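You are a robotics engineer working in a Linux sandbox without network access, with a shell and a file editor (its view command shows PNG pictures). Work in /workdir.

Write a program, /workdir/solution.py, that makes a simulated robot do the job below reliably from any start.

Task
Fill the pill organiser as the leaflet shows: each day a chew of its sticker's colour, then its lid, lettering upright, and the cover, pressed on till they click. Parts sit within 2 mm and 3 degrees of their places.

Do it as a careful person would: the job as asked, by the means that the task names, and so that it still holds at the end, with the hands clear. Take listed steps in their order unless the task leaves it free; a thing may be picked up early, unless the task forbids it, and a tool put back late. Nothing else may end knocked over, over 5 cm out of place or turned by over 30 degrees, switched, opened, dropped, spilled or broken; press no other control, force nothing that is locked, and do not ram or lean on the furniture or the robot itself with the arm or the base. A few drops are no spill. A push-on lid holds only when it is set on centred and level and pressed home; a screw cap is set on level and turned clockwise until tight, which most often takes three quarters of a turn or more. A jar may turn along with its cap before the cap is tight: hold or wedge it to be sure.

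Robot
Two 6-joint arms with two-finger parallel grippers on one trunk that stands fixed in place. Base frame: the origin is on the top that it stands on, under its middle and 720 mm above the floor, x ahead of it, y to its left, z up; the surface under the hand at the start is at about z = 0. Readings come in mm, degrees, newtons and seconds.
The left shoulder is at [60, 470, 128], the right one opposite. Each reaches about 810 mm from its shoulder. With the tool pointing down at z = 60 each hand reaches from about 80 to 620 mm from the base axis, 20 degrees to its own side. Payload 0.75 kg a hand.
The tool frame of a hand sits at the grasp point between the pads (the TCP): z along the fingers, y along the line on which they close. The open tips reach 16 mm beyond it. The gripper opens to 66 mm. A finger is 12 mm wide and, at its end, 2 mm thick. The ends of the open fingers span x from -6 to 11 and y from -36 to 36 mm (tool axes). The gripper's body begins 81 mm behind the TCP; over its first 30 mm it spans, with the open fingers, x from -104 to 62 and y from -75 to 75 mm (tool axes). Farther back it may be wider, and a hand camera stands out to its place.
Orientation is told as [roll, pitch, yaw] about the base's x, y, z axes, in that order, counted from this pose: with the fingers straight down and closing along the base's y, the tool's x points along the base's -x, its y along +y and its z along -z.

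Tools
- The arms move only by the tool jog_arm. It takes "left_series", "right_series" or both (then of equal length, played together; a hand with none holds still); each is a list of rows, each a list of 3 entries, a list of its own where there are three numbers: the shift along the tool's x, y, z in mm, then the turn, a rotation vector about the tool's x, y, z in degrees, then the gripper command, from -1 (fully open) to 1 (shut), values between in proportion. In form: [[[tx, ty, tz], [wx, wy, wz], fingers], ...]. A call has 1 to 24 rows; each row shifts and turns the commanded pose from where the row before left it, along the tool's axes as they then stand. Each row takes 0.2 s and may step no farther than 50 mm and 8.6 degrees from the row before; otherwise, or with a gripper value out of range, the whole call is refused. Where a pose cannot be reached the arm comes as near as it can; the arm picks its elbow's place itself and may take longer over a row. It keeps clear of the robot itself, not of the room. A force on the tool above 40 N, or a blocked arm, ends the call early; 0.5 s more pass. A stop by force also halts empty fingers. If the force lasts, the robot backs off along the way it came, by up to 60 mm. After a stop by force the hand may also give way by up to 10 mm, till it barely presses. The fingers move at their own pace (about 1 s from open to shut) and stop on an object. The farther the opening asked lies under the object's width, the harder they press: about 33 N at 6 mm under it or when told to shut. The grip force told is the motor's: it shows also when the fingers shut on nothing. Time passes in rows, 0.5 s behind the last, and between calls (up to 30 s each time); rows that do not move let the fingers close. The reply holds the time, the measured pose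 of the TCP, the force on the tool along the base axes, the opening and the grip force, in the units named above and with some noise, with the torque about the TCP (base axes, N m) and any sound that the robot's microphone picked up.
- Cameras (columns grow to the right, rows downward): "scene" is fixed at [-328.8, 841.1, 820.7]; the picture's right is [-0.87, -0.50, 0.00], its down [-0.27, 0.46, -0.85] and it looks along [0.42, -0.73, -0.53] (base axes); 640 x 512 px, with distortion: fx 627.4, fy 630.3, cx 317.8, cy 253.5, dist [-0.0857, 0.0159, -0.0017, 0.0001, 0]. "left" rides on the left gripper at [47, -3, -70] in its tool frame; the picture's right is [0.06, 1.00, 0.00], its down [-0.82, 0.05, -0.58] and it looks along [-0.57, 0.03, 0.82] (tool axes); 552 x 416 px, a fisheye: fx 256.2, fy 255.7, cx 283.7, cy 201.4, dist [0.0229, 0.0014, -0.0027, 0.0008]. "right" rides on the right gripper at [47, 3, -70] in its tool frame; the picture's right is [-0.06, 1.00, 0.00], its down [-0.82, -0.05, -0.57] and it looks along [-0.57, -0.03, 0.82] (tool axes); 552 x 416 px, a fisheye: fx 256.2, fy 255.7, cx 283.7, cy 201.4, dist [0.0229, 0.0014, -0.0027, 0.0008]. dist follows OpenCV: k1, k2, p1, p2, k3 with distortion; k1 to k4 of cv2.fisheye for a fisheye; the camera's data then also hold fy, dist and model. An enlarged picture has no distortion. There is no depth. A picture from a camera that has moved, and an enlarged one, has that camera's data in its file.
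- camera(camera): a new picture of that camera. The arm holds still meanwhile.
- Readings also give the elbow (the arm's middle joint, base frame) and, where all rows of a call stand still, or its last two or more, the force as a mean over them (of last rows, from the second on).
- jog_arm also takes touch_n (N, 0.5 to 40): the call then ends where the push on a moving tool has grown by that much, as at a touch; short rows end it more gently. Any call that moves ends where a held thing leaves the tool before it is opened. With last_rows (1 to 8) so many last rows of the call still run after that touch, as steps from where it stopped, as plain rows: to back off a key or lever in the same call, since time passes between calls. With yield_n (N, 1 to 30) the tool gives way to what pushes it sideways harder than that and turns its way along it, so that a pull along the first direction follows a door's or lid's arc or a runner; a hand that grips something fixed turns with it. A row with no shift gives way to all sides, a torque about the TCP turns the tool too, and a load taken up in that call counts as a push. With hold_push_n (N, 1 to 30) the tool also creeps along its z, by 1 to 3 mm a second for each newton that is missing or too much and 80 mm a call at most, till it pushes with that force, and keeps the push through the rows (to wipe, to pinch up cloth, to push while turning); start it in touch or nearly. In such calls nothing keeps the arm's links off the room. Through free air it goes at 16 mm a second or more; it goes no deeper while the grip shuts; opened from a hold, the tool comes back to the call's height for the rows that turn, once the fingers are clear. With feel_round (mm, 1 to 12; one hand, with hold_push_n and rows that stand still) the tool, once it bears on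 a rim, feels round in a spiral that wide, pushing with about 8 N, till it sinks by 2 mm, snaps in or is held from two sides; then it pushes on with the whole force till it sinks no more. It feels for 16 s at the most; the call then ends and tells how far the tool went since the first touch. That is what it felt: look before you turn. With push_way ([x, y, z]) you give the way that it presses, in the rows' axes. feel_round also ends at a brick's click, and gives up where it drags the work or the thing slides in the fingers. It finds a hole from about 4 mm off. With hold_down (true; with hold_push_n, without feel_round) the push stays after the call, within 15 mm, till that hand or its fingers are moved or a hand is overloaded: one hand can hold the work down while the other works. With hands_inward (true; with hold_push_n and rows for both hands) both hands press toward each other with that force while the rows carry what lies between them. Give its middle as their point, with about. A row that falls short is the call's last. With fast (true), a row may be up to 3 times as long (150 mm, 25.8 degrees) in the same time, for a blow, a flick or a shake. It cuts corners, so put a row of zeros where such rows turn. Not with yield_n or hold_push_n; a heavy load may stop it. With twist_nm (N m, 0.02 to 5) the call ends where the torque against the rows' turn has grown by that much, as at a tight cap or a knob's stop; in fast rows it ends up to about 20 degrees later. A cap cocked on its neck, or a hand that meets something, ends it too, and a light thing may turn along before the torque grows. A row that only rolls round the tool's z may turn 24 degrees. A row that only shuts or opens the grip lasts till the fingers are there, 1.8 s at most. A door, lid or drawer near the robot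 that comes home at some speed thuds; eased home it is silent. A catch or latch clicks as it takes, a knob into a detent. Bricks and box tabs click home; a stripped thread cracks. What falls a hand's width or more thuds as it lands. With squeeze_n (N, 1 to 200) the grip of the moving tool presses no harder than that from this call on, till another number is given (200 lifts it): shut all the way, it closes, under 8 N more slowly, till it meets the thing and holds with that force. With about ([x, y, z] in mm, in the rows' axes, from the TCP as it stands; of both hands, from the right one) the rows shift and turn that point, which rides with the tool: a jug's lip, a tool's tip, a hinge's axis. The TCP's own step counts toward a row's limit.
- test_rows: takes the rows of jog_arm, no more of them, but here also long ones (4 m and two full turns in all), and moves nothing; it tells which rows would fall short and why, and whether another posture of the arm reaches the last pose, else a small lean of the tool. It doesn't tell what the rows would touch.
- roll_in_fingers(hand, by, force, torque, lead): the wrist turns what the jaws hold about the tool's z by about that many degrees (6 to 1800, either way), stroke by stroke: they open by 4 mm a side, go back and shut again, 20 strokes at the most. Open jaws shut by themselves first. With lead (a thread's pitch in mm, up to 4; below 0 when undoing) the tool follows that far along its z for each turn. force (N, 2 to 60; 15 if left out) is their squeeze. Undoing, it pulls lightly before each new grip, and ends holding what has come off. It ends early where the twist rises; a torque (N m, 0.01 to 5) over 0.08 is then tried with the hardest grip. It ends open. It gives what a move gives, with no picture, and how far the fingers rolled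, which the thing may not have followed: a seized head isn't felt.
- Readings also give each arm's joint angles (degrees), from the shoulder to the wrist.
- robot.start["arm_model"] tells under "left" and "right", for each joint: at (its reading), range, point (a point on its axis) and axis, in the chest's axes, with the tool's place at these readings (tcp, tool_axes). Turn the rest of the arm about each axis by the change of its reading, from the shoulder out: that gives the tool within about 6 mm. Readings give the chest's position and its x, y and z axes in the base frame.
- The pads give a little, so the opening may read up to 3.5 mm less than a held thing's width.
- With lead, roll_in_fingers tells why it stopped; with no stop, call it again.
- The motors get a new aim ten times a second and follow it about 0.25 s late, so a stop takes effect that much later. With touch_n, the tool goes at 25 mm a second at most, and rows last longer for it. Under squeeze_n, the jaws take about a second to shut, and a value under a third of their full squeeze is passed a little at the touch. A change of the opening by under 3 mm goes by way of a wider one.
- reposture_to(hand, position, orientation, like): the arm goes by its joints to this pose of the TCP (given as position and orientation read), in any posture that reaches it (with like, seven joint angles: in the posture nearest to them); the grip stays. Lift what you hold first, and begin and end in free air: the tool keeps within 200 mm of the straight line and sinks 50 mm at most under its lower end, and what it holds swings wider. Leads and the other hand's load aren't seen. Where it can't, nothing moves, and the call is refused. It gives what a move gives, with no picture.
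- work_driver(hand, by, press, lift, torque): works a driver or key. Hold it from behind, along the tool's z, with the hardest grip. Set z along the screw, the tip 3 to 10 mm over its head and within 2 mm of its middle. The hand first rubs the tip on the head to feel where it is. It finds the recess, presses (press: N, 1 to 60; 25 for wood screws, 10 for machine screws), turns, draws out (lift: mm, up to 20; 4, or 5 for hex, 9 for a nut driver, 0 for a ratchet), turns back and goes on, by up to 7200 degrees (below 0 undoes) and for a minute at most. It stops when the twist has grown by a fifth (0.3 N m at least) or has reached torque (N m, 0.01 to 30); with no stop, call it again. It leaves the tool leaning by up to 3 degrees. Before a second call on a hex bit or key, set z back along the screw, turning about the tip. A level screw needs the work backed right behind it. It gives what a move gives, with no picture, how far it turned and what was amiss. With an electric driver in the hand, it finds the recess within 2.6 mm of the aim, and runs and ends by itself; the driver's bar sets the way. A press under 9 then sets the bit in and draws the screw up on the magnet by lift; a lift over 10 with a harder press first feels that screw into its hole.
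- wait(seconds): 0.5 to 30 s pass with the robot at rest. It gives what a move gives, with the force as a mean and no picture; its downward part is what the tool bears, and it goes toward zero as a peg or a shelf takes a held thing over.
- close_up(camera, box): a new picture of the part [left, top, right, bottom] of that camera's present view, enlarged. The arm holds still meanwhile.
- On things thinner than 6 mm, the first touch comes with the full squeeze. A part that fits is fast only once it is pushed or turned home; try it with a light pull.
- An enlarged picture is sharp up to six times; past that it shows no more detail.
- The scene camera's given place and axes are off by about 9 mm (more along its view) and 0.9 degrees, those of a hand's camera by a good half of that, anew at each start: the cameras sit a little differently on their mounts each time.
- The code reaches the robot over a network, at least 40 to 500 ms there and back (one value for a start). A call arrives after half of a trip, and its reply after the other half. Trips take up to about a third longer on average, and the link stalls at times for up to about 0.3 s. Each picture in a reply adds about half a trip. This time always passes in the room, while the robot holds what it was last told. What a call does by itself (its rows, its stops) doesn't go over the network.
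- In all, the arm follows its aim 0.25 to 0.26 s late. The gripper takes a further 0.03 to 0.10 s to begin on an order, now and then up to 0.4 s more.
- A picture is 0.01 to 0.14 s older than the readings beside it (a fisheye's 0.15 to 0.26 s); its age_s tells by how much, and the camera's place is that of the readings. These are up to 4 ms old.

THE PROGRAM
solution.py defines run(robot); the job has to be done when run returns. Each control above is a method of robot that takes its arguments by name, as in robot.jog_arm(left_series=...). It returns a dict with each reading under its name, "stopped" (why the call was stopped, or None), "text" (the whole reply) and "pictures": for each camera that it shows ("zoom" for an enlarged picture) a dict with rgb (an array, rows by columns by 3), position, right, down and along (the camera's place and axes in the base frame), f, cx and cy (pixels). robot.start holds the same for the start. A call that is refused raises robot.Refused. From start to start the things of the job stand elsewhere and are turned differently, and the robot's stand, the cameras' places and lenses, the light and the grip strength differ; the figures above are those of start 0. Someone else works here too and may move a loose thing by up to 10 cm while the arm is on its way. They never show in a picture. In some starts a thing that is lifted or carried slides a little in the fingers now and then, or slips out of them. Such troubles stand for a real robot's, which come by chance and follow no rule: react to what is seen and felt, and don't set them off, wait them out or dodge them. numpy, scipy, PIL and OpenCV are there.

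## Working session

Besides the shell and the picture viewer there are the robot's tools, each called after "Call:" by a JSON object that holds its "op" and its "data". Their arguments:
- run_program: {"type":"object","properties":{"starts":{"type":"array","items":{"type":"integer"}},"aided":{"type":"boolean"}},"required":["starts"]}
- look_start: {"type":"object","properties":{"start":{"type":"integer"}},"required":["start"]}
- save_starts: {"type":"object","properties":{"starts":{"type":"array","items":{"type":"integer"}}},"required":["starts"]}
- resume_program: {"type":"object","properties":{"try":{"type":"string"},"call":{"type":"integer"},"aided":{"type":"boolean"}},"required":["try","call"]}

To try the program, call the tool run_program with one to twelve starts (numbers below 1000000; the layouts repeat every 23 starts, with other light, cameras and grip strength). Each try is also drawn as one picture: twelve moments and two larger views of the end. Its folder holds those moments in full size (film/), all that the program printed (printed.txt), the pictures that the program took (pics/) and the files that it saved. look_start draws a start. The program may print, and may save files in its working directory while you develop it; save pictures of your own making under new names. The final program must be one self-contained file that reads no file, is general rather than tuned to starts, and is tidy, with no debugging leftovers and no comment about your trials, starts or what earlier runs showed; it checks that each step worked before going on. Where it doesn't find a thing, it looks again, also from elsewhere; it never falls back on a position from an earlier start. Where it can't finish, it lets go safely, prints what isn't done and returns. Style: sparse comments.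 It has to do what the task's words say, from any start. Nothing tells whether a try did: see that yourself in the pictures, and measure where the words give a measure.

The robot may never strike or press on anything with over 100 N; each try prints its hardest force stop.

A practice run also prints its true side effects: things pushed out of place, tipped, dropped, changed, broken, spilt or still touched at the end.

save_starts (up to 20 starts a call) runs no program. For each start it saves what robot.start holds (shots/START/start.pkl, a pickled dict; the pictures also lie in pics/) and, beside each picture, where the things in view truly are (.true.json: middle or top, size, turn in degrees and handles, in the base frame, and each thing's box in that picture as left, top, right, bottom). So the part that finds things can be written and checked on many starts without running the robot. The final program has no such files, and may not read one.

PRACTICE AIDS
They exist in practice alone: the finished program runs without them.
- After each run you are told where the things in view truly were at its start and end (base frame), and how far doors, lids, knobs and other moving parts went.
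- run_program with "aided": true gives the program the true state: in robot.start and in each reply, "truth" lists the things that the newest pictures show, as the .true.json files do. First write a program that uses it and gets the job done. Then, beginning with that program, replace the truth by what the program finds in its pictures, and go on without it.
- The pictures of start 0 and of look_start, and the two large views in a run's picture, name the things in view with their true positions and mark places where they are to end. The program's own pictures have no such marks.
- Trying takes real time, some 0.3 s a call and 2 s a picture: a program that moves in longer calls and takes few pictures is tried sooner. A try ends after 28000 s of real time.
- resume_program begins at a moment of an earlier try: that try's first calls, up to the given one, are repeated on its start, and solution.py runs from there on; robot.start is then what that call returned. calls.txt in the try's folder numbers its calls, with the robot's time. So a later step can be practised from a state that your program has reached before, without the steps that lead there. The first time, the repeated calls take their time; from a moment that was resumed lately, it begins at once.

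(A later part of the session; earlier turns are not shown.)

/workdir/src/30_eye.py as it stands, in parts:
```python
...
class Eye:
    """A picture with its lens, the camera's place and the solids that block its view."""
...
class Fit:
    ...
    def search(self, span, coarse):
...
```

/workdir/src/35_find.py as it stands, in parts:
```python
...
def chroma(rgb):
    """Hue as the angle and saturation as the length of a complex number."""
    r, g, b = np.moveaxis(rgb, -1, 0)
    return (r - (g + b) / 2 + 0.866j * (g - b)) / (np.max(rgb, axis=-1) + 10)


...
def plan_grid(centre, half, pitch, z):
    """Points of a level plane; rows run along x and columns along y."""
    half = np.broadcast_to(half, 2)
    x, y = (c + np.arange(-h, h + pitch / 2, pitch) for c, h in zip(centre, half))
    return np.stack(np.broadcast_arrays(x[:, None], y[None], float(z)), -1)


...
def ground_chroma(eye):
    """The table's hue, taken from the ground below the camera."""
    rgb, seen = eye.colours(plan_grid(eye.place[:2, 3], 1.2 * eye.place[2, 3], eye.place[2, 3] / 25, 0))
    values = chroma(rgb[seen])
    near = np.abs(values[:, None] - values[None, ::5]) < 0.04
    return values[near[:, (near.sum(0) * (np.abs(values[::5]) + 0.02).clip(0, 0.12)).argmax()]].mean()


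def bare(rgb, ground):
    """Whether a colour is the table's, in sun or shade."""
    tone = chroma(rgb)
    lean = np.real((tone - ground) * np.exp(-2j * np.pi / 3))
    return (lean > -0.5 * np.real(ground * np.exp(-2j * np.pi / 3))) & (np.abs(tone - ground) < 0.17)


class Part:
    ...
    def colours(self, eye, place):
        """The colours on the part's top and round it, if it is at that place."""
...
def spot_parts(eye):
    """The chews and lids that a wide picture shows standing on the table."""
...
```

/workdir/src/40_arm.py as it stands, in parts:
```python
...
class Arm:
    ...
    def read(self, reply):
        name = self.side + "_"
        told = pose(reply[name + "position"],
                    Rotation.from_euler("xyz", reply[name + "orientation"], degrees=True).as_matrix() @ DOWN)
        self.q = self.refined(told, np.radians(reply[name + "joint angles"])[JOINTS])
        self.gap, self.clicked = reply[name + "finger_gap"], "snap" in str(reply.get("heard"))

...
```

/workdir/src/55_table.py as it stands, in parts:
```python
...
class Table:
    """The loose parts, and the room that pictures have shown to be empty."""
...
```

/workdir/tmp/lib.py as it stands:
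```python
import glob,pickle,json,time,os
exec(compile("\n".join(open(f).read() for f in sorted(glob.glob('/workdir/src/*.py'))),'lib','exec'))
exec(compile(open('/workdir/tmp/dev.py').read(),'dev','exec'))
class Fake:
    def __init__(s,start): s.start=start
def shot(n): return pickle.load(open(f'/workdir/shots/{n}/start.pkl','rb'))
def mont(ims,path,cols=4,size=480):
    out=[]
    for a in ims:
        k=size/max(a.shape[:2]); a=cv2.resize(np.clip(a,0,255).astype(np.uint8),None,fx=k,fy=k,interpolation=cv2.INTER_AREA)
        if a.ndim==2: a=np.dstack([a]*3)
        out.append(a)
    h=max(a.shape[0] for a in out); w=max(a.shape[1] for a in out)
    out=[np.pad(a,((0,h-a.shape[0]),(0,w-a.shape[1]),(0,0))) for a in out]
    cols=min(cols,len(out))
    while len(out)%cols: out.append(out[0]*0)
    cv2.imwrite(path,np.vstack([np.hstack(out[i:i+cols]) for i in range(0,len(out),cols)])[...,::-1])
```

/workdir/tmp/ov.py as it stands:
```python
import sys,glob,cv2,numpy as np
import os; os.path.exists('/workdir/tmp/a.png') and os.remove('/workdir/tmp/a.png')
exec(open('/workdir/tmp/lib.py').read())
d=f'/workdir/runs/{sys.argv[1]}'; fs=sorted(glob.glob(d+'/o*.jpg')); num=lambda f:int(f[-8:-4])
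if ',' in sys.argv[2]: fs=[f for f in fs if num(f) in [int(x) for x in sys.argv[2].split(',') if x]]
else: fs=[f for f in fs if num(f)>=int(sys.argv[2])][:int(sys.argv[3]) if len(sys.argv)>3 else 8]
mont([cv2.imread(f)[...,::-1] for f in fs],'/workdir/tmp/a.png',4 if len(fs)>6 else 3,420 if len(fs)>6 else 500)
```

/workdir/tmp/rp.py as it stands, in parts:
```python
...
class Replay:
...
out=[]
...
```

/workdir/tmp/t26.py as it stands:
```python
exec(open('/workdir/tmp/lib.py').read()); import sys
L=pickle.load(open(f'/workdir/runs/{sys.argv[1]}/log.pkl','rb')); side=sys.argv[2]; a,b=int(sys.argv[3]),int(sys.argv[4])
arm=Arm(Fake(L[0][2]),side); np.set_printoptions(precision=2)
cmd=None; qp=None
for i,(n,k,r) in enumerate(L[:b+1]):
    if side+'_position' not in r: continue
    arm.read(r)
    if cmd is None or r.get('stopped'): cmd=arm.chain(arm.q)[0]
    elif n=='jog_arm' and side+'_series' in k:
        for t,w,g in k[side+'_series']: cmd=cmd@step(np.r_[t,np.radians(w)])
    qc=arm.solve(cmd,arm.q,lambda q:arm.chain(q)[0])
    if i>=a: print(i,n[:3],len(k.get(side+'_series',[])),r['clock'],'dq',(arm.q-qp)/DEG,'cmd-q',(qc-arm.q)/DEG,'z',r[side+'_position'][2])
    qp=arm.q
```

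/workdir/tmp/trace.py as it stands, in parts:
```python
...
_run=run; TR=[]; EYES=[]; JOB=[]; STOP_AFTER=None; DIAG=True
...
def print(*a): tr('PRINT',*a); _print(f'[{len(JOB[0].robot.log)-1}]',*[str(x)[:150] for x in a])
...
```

```bash
cd /workdir; awk '/PLAN green chew/{c++} c==1' runs/028_start34/trace.txt | sed -n 49,75p | cut -c1-130; grep -A16 "SEEN .* chew 1" runs/028_start33/trace.txt | grep -v "org\|letter" | head -30| cut -c1-130; grep -n "PLAN\|MOVED\|TOUR" runs/028_start35/trace.txt | tail -12 | cut -c1-130; python3 tmp/ov.py 028_start34 192,195,198,
```

```text
[205]   settle 0.53
[207]   settle 1.53
[208]   fingers 22.4 gap 22.8 moved [-0.  0. -0.  0.  0.  0.] elbow 78
[210]   org True 0.91 433 [-0.1 -0.1 -0.1  0.2 -0.5 -0.1]
[210]   letter 0.99 [ 2.5 -1.8 -0.4  0.1  0.2  0.3]
[210] SEEN green chew 3 [ 2.4 -1.8 -0.4  0.1  0.2  0.3] 
[211]   fingers 22.4 gap 22.6 moved [-0.1 -0.1 -0.5  0.  -0.1  0. ] elbow 74
[213]   org True 0.84 372 [-0.2 -0.1  0.1  0.2 -0.5 -0.1]
[213]   letter 0.98 [ 2.6 -1.9 -0.1 -0.   0.1  0.5]
[213] SEEN green chew 3 [ 2.5 -1.9 -0.1 -0.   0.1  0.5] 
[223]   settle 2.45
[225]   settle 1.26
[227]   settle 2.87
[228]   fingers 22.4 gap 22.6 moved [-0.  0.  0.  0.  0.  0.] elbow 80
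[230]   org True 0.89 442 [-0.2 -0.1 -0.   0.2 -0.5 -0.1]
[230]   letter 0.99 [ 2.5 -1.8 -0.2  0.1  0.2  0.2]
[230] SEEN green chew 3 [ 2.4 -1.8 -0.2  0.1  0.2  0.2] 
[231]   fingers 22.4 gap 22.6 moved [ 0.  -0.1 -0.5  0.1 -0.1  0.1] elbow 77
[233]   org True 0.82 381 [-0.1 -0.1  0.1  0.2 -0.5 -0.1]
[233]   letter 0.98 [ 2.6 -1.9 -0.1 -0.2  0.2  0.2]
[233] SEEN green chew 3 [ 2.5 -1.9 -0.1 -0.2  0.2  0.2] 
[235]   settle 0.43
[237]   settle 2.33
[239]   settle 3.59
[240]   fingers 22.4 gap 22.4 moved [-0.  -0.  -0.   0.  -0.  -0.1] elbow 77
[242]   org True 0.91 430 [-0.1 -0.1  0.   0.1 -0.6 -0.1]
[242]   letter 0.99 [ 2.4 -1.8 -0.2  0.   0.3  0.3]
[103] SEEN brown chew 1 [-1.6 -0.7 -1.   0.5  1.2 -0.4] 
[104]   fingers 22.4 gap 22.4 moved [-0.3 -0.  -2.6 -0.1 -0.1 -0.1] elbow 71
[106] SEEN brown chew 1 [-1.4 -0.8 -0.4  0.3  0.6 -0.7] 
[115]   settle 0.2
[117]   settle 1.47
[118]   settle 0.4
[119]   fingers 0.0 gap 17.5 moved [ 0.1  0.2  0.1  0.   0.  -0.1] elbow 76
[119]   grip brown chew 17.5 [-0.2  0.  -0.2  0.   1.2  0. ]
[124]   settle 0.67
[125]   settle 2.69
[126]   on seat [ 0.8  0.4  3.   0.4 -0.2 -0.3]
[127]   settle 4.15
[128]   on seat [ 3.   1.5  2.3  1.1 -1.1  0.1]
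[129]   settle 1.01
--
[143] SEEN brown chew 1 [-0.4 -0.3 -0.7  0.4  1.4  0.5] 
[143] DONE chew 1
[143] PLAN pink chew left (0, 0) [ 93.8 217.1  26.6] -> [281.5  -7.5   9.  -90.2]
[148]   measure pink chew 0.87 110 [ 0.1  0.1 -0.3 -0.1 -0.3 -1.2]
[150]   measure pink chew 1.00 124 [-0.2 -0.3  1.3 -0.2 -0.  -0.1]
[153]   settle 1.46
[156]   settle 0.62
[157]   measure pink chew 1.00 124 [ 0.  -0.1 -0.  -0.1 -0.  -0.3]
[158]   fingers 0.0 gap 17.5 moved [-0.1  0.1 -0.1 -0.1  0.1  0.1] elbow 137
[158]   grip pink chew 17.5 [-0.1  0.   0.5  0.  -0.2  0. ]
[160]   on seat [-0.9 -0.2 31.3 -0.2 -0.  -0.2]
[162]   on seat [ 1.9 -3.1  6.  -0.2 -0.2 -0.2]
[166]   settle 0.69
342:[472] PLAN Thursday lid right (0, 15) [ 187.6 -367.8   36.9] -> [326.9 -92.3  29.  -90.4]
343:[475]   MOVED Thursday lid False [ 187.6 -367.8   36.9]
344:[475] TOUR 2
345:[515] PLAN Thursday lid right (0, 15) [ 189.  -370.7   36. ] -> [326.9 -92.3  29.  -90.4]
346:[519]   MOVED Thursday lid False [ 189.  -370.7   36. ]
347:[519] TOUR 3
348:[559] PLAN Thursday lid right (0, 15) [ 189.2 -370.6   35.8] -> [326.9 -92.3  29.  -90.4]
349:[563]   MOVED Thursday lid False [ 189.2 -370.6   35.8]
350:[563] TOUR 4
351:[603] PLAN Thursday lid right (0, 15) [ 189.2 -370.5   35.5] -> [326.9 -92.3  29.  -90.4]
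352:[607]   MOVED Thursday lid False [ 189.2 -370.5   35.5]
353:[607] TOUR 5
```

View /workdir/tmp/a.png

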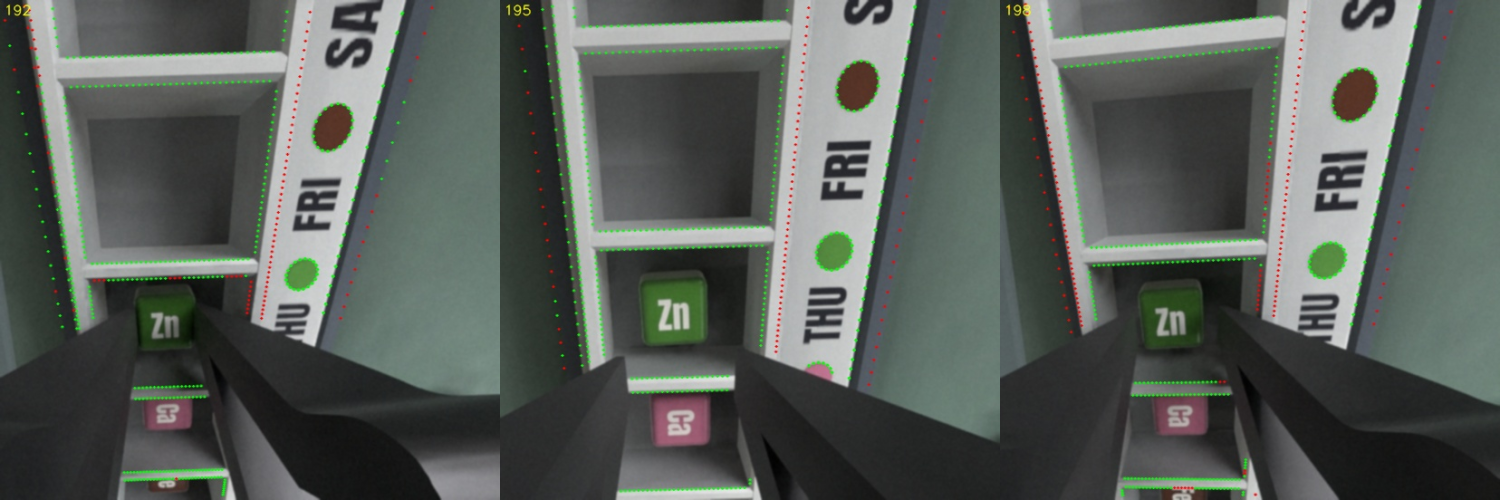

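```bash
cd /workdir; cat > tmp/t42.py <<'EOF'
import glob,re,sys,numpy as np
np.set_printoptions(precision=1,suppress=True,linewidth=200)
V=lambda s:np.array([float(x) for x in re.search(r'\[([-\d. ]+)\][^\[]*$',s).group(1).split()])
rows=[]
for f in sorted(sum([glob.glob(f'/workdir/runs/{p}_*/trace.txt') for p in sys.argv[1].split(',')],[])):
    L=open(f).read().split('\n'); seat=fing=None; n=0
    for l in L:
        if 'on seat' in l: seat=V(l); n+=1
        if 'grip ' in l: n=0
        m=re.search(r'fingers (2[01]\.\d) gap',l)
        if m and seat is not None and fing is None: fing=V(l); el=int(l.split()[-1]); call=l.split()[0]
        if 'SEEN' in l and 'chew' in l and fing is not None and 'None' not in l:
            a=V(l.split('truth')[0]); rows.append((f.split('/')[3],call,seat,fing,a,el,n)); seat=fing=None
        if 'PLAN' in l: seat=fing=None
D=np.array([r[4][:2]-r[2][:2] for r in rows]); H=np.array([r[2][2] for r in rows]); B=np.array([r[2][:2] for r in rows]); A=np.array([r[4][:2] for r in rows]); F=np.array([r[3][:3] for r in rows])
N=lambda x:np.linalg.norm(x,axis=1); P=lambda x:np.percentile(x,[50,75,90,97,100])
print(len(rows),'before',P(N(B)),'moved',P(N(D)),'after',P(N(A)),'sd',D.std(0),'mean',D.mean(0))
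for lo,hi in ((-9,-.5),(-.5,0),(0,.5),(.5,1),(1,9)):
    k=(H>=lo)&(H<hi); print(lo,hi,k.sum(),P(N(D[k])) if k.any() else '')
print('rounds',np.bincount([r[6] for r in rows]))
for r,d in zip(rows,D):
    if np.linalg.norm(d)>float(sys.argv[2]): print(r[0][-7:],r[1],'before',r[2],'fing',r[3][:3],'moved',d,'yaw',round(r[4][5]-r[2][5],1),'el',r[5])
EOF
python3 tmp/t42.py 024,028 0.95
```

```text
98 before [0.6 0.9 1.1 1.2 1.4] moved [0.5 0.9 1.4 1.7 2.3] after [0.7 1.  1.3 1.8 2.9] sd [0.6 0.4] mean [-0.3  0.1]
-9 -0.5 11 [0.9 1.4 1.6 1.8 1.9]
-0.5 0 13 [0.7 0.9 1.4 1.5 1.6]
0 0.5 25 [0.4 0.8 1.1 1.3 1.5]
0.5 1 30 [0.4 0.6 0.8 1.7 1.9]
1 9 19 [0.7 1.1 1.4 1.9 2.3]
rounds [ 0  1  1 34 31 12  3  7  2  4  1  2]
start24 [354] before [-0.8  0.1  0.5  1.5  0.8  0.1] fing [-0.1 -0.  -0.1] moved [-1.5 -0.8] yaw 0.2 el 94
start27 [104] before [-0.2 -0.1  1.8  0.1 -0.2 -0. ] fing [-0.1 -0.   0.4] moved [-1.2 -0.4] yaw 0.5 el 48
start27 [325] before [-0.1 -0.1  0.3 -0.6 -1.1  0. ] fing [ 0.3 -0.2 -0. ] moved [-1.2  0.4] yaw -1.1 el 106
start28 [104] before [ 0.6 -0.2  0.3 -0.1  0.   0. ] fing [ 0.2 -0.5 -0.1] moved [-0.9  0.4] yaw 0.6 el 80
start29 [65] before [-0.2 -0.5  0.3  0.3  0.6 -0.2] fing [-0.1  0.6  0.5] moved [0.4 1.4] yaw -0.2 el 69
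start29 [175] before [-0.3 -0.6 -0.8  0.9  0.4  0.1] fing [ 0.5  1.1 -0.6] moved [0.4 1.6] yaw 0.7 el 28
start35 [73] before [-0.6 -0.7  1.7  1.  -0.9 -0.1] fing [ 0.   0.1 -0. ] moved [0.9 1. ] yaw -0.3 el 67
start35 [125] before [ 1.2  0.4 -0.3  1.9  0.  -0.5] fing [ 0.1  0.2 -0. ] moved [-1.4 -0.7] yaw 0.1 el 51
start29 [274] before [0.3 0.  0.1 1.  1.4 0.3] fing [ 0.1 -0.3 -0.1] moved [-0.8 -0.7] yaw 0.1 el 93
start30 [113] before [ 0.2 -1.1 -0.8  1.1 -0.9 -0.1] fing [-0.3 -0.3 -0.2] moved [-1.5  1.2] yaw -0.3 el 93
start31 [211] before [-0.8  0.6  0.2 -1.1 -0.4  0.3] fing [-0.1 -0.2 -0.3] moved [-0.6 -0.9] yaw -0.6 el 56
start32 [309] before [ 0.1 -0.6 -0.2 -0.2 -0.7 -0.2] fing [ 0.1  0.1 -0.1] moved [-1.2  0.8] yaw 0.4 el 109
start33 [101] before [-0.4 -0.9  1.4 -0.8  0.1 -0. ] fing [0.2 0.2 0.4] moved [-1.2  0.2] yaw -0.4 el 75
start33 [250] before [-0.6 -0.1  1.2  0.3  3.   0.1] fing [-0.5  0.5 -0.3] moved [ 1.6 -0.3] yaw 0.0 el 50
start34 [101] before [ 0.3 -0.2 -0.9 -0.3 -0.1 -0. ] fing [ 0.   0.4 -0.1] moved [-1.3  0.4] yaw 0.4 el 63
start34 [193] before [ 0.8 -0.7  0.7  0.2  0.1  0.3] fing [-0.4 -0.4  0. ] moved [ 1.6 -1. ] yaw 0.0 el 77
start34 [344] before [-0.1  0.  -0.3 -0.6 -0.9 -0.4] fing [-0.  -0.6  0.1] moved [-1.   0.5] yaw 0.5 el 107
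start36 [200] before [-1.1 -0.6  3.1 -2.2  2.9  0.2] fing [-0.1 -0.4 -0.2] moved [2.3 0.2] yaw 0.0 el 58
start36 [251] before [-0.5  0.7 -1.6 -0.6  0.3 -0. ] fing [ 1.  -1.  -0.6] moved [-1.2  0.2] yaw 0.7 el 85
start36 [269] before [ 0.4 -1.  -1.6  0.  -0.2 -0.8] fing [-0.1  0.3 -0.1] moved [-1.4  0.3] yaw 0.3 el 83
start36 [394] before [ 0.2 -0.3  0.7  2.5 -0.9  0.1] fing [0.1 0.  0.2] moved [-0.6  0.8] yaw 0.1 el 108
```

```bash
cd /workdir; python3 tmp/t26.py 028_start34 right 199 240 | grep -v " clo\| cam" | cut -c1-120
```

```text
199 jog 5 295.2 dq [-0.03  0.27 -0.01 -0.24 -0.28  0.06] cmd-q [ 0.   -0.08  0.02 -0.14 -0.18 -0.08] z 40.0
200 jog 5 296.8 dq [-0.01 -0.03 -0.28  0.06 -0.01 -0.15] cmd-q [-0.05 -0.24  0.2  -0.15 -0.33 -0.  ] z 41.5
201 jog 5 298.4 dq [-0.02  0.03  0.18  0.04 -0.3   0.  ] cmd-q [-0.07 -0.38  0.2  -0.13 -0.28  0.13] z 40.3
202 jog 5 299.9 dq [-0.01 -0.06  0.3   0.02  0.03  0.3 ] cmd-q [-0.08 -0.36  0.07 -0.1  -0.28 -0.09] z 39.5
203 jog 5 301.5 dq [ 0.02 -0.01 -0.   -0.09 -0.27 -0.05] cmd-q [-0.12 -0.41 -0.02  0.02 -0.16 -0.08] z 39.5
204 jog 5 303.1 dq [-0.08  0.25 -0.01  0.02 -0.12 -0.05] cmd-q [-0.04  0.05 -0.07 -0.02 -0.12 -0.07] z 37.4
205 jog 5 304.7 dq [ 0.03  0.15  0.07  0.06  0.05 -0.07] cmd-q [-0.11  0.04 -0.17  0.21 -0.14 -0.05] z 35.9
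206 jog 5 306.2 dq [-0.07  0.01  0.04  0.18 -0.18 -0.1 ] cmd-q [-0.05  0.28 -0.2  -0.02 -0.17 -0.01] z 35.5
207 jog 5 307.8 dq [ 0.02  0.02 -0.02 -0.04 -0.04 -0.27] cmd-q [-0.1   0.25 -0.15 -0.04 -0.25  0.18] z 35.4
208 jog 2 308.8 dq [0. 0. 0. 0. 0. 0.] cmd-q [-0.1   0.25 -0.15 -0.04 -0.25  0.18] z 35.4
209 jog 10 311.4 dq [-0.08 -2.88 -3.9   0.35  6.47 -0.93] cmd-q [-0.01 -1.21 -0.37 -0.05  0.1  -0.06] z 79.5
211 jog 2 312.8 dq [-0.02 -0.06 -0.01  0.05 -0.02 -0.03] cmd-q [ 0.01 -1.15 -0.36 -0.1   0.12 -0.02] z 80.0
212 jog 8 314.9 dq [ 0.08  2.34  3.69 -0.64 -5.42  1.37] cmd-q [ 0.14  0.44  0.22 -0.28 -0.14  0.16] z 41.9
214 jog 5 316.8 dq [ 0.23  0.33  0.18 -0.2  -0.23  0.52] cmd-q [-0.06 -0.12 -0.17  0.02 -0.38 -0.43] z 38.4
215 jog 5 318.4 dq [-0.02 -0.37 -0.04 -0.04 -0.59 -0.81] cmd-q [-0.09 -0.78 -0.2   0.13 -0.32 -0.16] z 41.4
216 jog 5 320.0 dq [ 0.04 -0.07  0.25  0.03 -0.71  0.48] cmd-q [-0.16 -0.51 -0.12  0.11  0.13 -0.29] z 40.5
217 jog 5 321.6 dq [-0.65  0.01  0.13  1.24  0.41 -0.85] cmd-q [-0.1  -0.45 -0.35  0.13  0.19 -0.5 ] z 39.5
218 jog 5 323.2 dq [ 0.68 -0.05  0.05 -1.24  0.12  0.47] cmd-q [ 0.02 -0.37 -0.49 -0.15  0.03 -0.03] z 40.2
219 jog 5 324.7 dq [-0.02 -0.02 -0.09 -0.38 -0.06  0.65] cmd-q [ 0.   -0.36 -0.43  0.11 -0.22 -0.36] z 40.9
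220 jog 5 326.3 dq [ 0.14  0.06 -0.48 -0.03  0.27 -0.11] cmd-q [-0.01  0.08 -0.02  0.18 -0.42 -0.28] z 42.7
221 jog 5 327.9 dq [ 0.04 -0.03  0.26 -0.05 -0.38 -0.  ] cmd-q [-0.09 -0.13  0.05  0.24 -0.39 -0.33] z 41.6
222 jog 5 329.5 dq [-0.5   0.05  0.78  1.07 -0.49 -0.84] cmd-q [-0.1  -0.3  -0.53  0.16  0.14 -0.26] z 37.0
223 jog 5 331.0 dq [-0.01 -0.6  -0.08  0.11 -0.43  0.03] cmd-q [-0.06 -0.51 -0.54  0.01  0.35 -0.27] z 42.1
224 jog 5 332.6 dq [-0.04 -0.1   1.14  0.04 -1.23 -0.1 ] cmd-q [-0.12 -0.23 -0.61 -0.06  0.4   0.07] z 37.3
225 jog 5 334.2 dq [ 0.06  0.02 -0.06 -0.28  0.26  0.61] cmd-q [-0.14 -0.21 -0.38  0.05 -0.13 -0.31] z 37.6
226 jog 5 335.8 dq [-0.02 -0.03  0.11  0.01 -0.79 -0.27] cmd-q [-0.06 -0.14 -0.05  0.08 -0.43 -0.07] z 37.1
227 jog 5 337.4 dq [-0.07 -0.26  0.56  0.01 -0.74 -0.  ] cmd-q [ 0.02  0.13 -0.01  0.09 -0.2   0.01] z 36.5
228 jog 2 338.3 dq [ 0. -0.  0. -0. -0.  0.] cmd-q [ 0.02  0.13 -0.01  0.09 -0.2   0.  ] z 36.5
229 jog 10 340.9 dq [ 0.03 -2.   -3.75  0.28  6.2  -0.81] cmd-q [-0.03 -1.13 -0.57  0.22  0.27 -0.26] z 72.1
231 jog 2 342.2 dq [ 0.01 -0.11  0.09 -0.02 -0.09  0.11] cmd-q [-0.04 -1.02 -0.66  0.24  0.36 -0.37] z 72.6
232 jog 7 344.2 dq [ 0.11  2.92  0.99 -0.08 -1.43  0.32] cmd-q [ 0.11  0.71 -0.07 -0.11  0.02  0.21] z 43.5
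234 jog 5 346.1 dq [ 0.02  0.49  0.12 -0.04 -0.58  0.6 ] cmd-q [ 0.02  0.22 -0.42 -0.12  0.08  0.03] z 38.7
235 jog 5 347.6 dq [ 0.64  0.04 -0.1  -1.58  0.06  1.27] cmd-q [-0.   -0.01 -0.44  0.01 -0.08 -0.21] z 39.6
236 jog 5 349.2 dq [ 0.03  0.44 -0.34 -0.09  0.09  0.15] cmd-q [-0.06  0.15 -0.21  0.13 -0.3  -0.38] z 37.6
237 jog 5 350.8 dq [-1.03  0.03 -0.28  2.24 -0.22 -1.92] cmd-q [-0.01 -0.06 -0.18 -0.04 -0.07 -0.38] z 37.5
238 jog 5 352.4 dq [ 0.01 -0.01  0.01 -0.01 -0.02 -0.09] cmd-q [ 0.01 -0.13  0.28  0.05 -0.61 -0.27] z 37.5
239 jog 5 353.9 dq [-0.01 -0.14  0.27  0.01 -0.36  0.01] cmd-q [ 0.03 -0.03  0.46  0.08 -0.69 -0.31] z 37.3
240 jog 2 354.9 dq [ 0.   -0.01  0.02 -0.01 -0.02 -0.09] cmd-q [ 0.03 -0.02  0.44  0.09 -0.67 -0.22] z 37.3
```

```bash
cd /workdir; cat > tmp/t43.py <<'EOF'
exec(open('/workdir/tmp/rp.py').read().split('R=Replay')[0])
R=Replay(pickle.load(open(f'runs/{sys.argv[1]}/log.pkl','rb')),int(sys.argv[2])+1); out=[]
_n=Table.note
def note(s,eye):
    out.append(dict(n=eye.n,pic=list(R.log[eye.n][2]['pictures'].values())[0],white=eye.arm.white,place=eye.place,blockers=eye.blockers)); _n(s,eye)
Table.note=note
try: _run(R)
except Done: pass
pickle.dump(out,open(f'tmp/wide_{sys.argv[1]}.pkl','wb'))
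EOF
(cd /tmp/w1; python3 /workdir/tmp/t43.py 028_start35 476 | tail -1); cat > tmp/q.py <<'EOF'
exec(open('/workdir/tmp/lib.py').read())
d=pickle.load(open('tmp/wide_028_start35.pkl','rb'))[-1]
eye=Eye({**d['pic'],'rgb':cv2.imdecode(d['pic']['rgb'],1)}); eye.rgb/=d['white']; eye.place=d['place']; eye.blockers=d['blockers']
print(d['n'],[(str(p),p.place[:2,3],p.weight) for p in spot_parts(eye)],ground_chroma(eye))
grid=plan_grid((190,-368),90,0.7,12); rgb,seen=eye.colours(grid); st=np.abs(chroma(rgb)-ground_chroma(eye))
mont([eye.rgb,rgb*(0.3+0.7*seen[...,None]),np.dstack([st*600,(st>0.19)*255,bare(rgb,ground_chroma(eye))*255])],'tmp/a.png',3,450)
EOF
python3 tmp/q.py
```

```text
475 [('Saturday lid', array([ 391.7, -305.7]), np.float64(0.37738449804530816))] (-0.07128764+0.0804974j)
```

View /workdir/tmp/a.png

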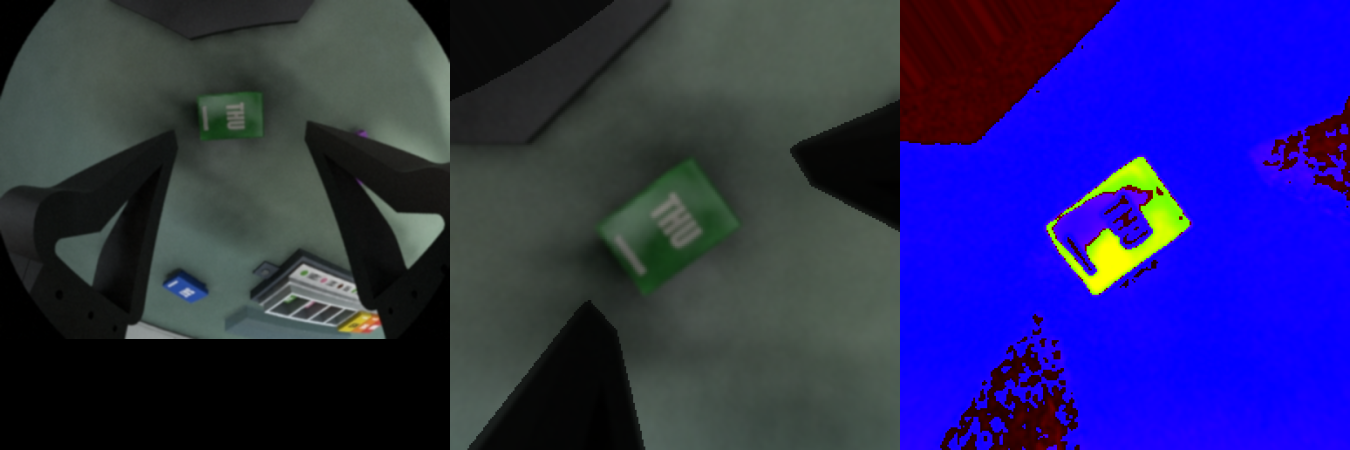

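```bash
cd /workdir; cat > tmp/t44.py <<'EOF'
import glob,re,sys,numpy as np
np.set_printoptions(precision=1,suppress=True,linewidth=200)
V=lambda s:np.array([float(x) for x in re.search(r'\[([-\d. ]+)\][^\[]*$',s).group(1).split()])
for f in sorted(sum([glob.glob(f'/workdir/runs/{p}_*/trace.txt') for p in sys.argv[1].split(',')],[])):
    held=False; out=[]; last=None
    for l in open(f):
        if ' grip ' in l: held=True; n=0
        elif ' fingers ' in l: held=False
        elif held and (' letter ' in l or ' measure ' in l):
            c=l.split()[0]; n+=c!=last; last=c; v=V(l)
            if np.linalg.norm(v[:3])>1.6 or np.abs(v[3:]).max()>4: out.append(f"{c}#{n}{'c' if 'letter' in l else l.split()[3][0]}{v}")
        elif 'left the tool' in l: out.append('OUT'+l.split()[0])
    print(f.split('/')[3],*out[:4])
EOF
python3 tmp/t44.py 023,024,028 | sed 's/  */ /g'
```

```text
023_start23
023_start24 [224]#2c[ 1.6 -0.6 1.4 -0.1 0. 0.1] [518]#7c[-1. 0.1 3.1 1.1 3.7 -0.3]
023_start25
023_start27
023_start35 [156]#3c[ 0.2 -0. 1.7 0.3 -0.3 0.4] [163]#4c[-0.3 -0. 1.7 0.8 -0.1 0.2] [174]#5c[ 0.9 0. 1.4 -0.2 -1. -0.4] [174]#5c[ 0.5 0.1 2. -0.4 -1. -0.5]
024_start24 [594]#1c[ 1.6 -0. 0.2 -1.2 -1.9 -0.1] [885]#1l[-1.6 0.6 -2.2 0.7 3.6 -0.7]
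024_start25
024_start27 [370]#2l[ 0.1 -0.5 -1.7 -9.7 -0.1 -0.3]
024_start28 [282]#1c[-0.3 0.1 -2. 0. -0.4 -0. ] [282]#1c[ 0.1 0. -2.7 0. -1.4 0.1] [404]#1l[-0. 0. -2.1 -0.3 -2. -0. ]
024_start29
024_start35 [484]#1l[-0.3 0.5 -3.3 0.8 -0.6 0.1] [486]#2l[-0.5 0.2 -2.7 2.5 -0. -0.4]
028_start29 [528]#1l[-0.1 0.2 -3.8 1. -2.2 0.3]
028_start30 [543]#1c[ 3.4 -0.3 0.5 -0.2 -0.2 0.1]
028_start31 [154]#3c[-3.7 1.1 -1.5 0. 0.1 0.3] [156]#4c[-3.7 1.4 -1.5 0.1 0.1 0.2]
028_start32
028_start33
028_start34 [162]#1c[-0.2 0. -1.7 -0.4 0.6 -1.5] [162]#1c[ 0. 0. -2.2 -0.6 0.2 -1.6]
028_start35 [220]#7c[-0.6 0. 1.5 1.4 -1. -0.1]
028_start36 [180]#6c[-0.9 -0.2 2.5 -0.5 0.7 -0.1] [189]#10c[-0. -0. 2.2 -0.2 0.4 0.1] [411]#1l[ 1. 0. -4.5 0.1 1.1 -0.3]
```

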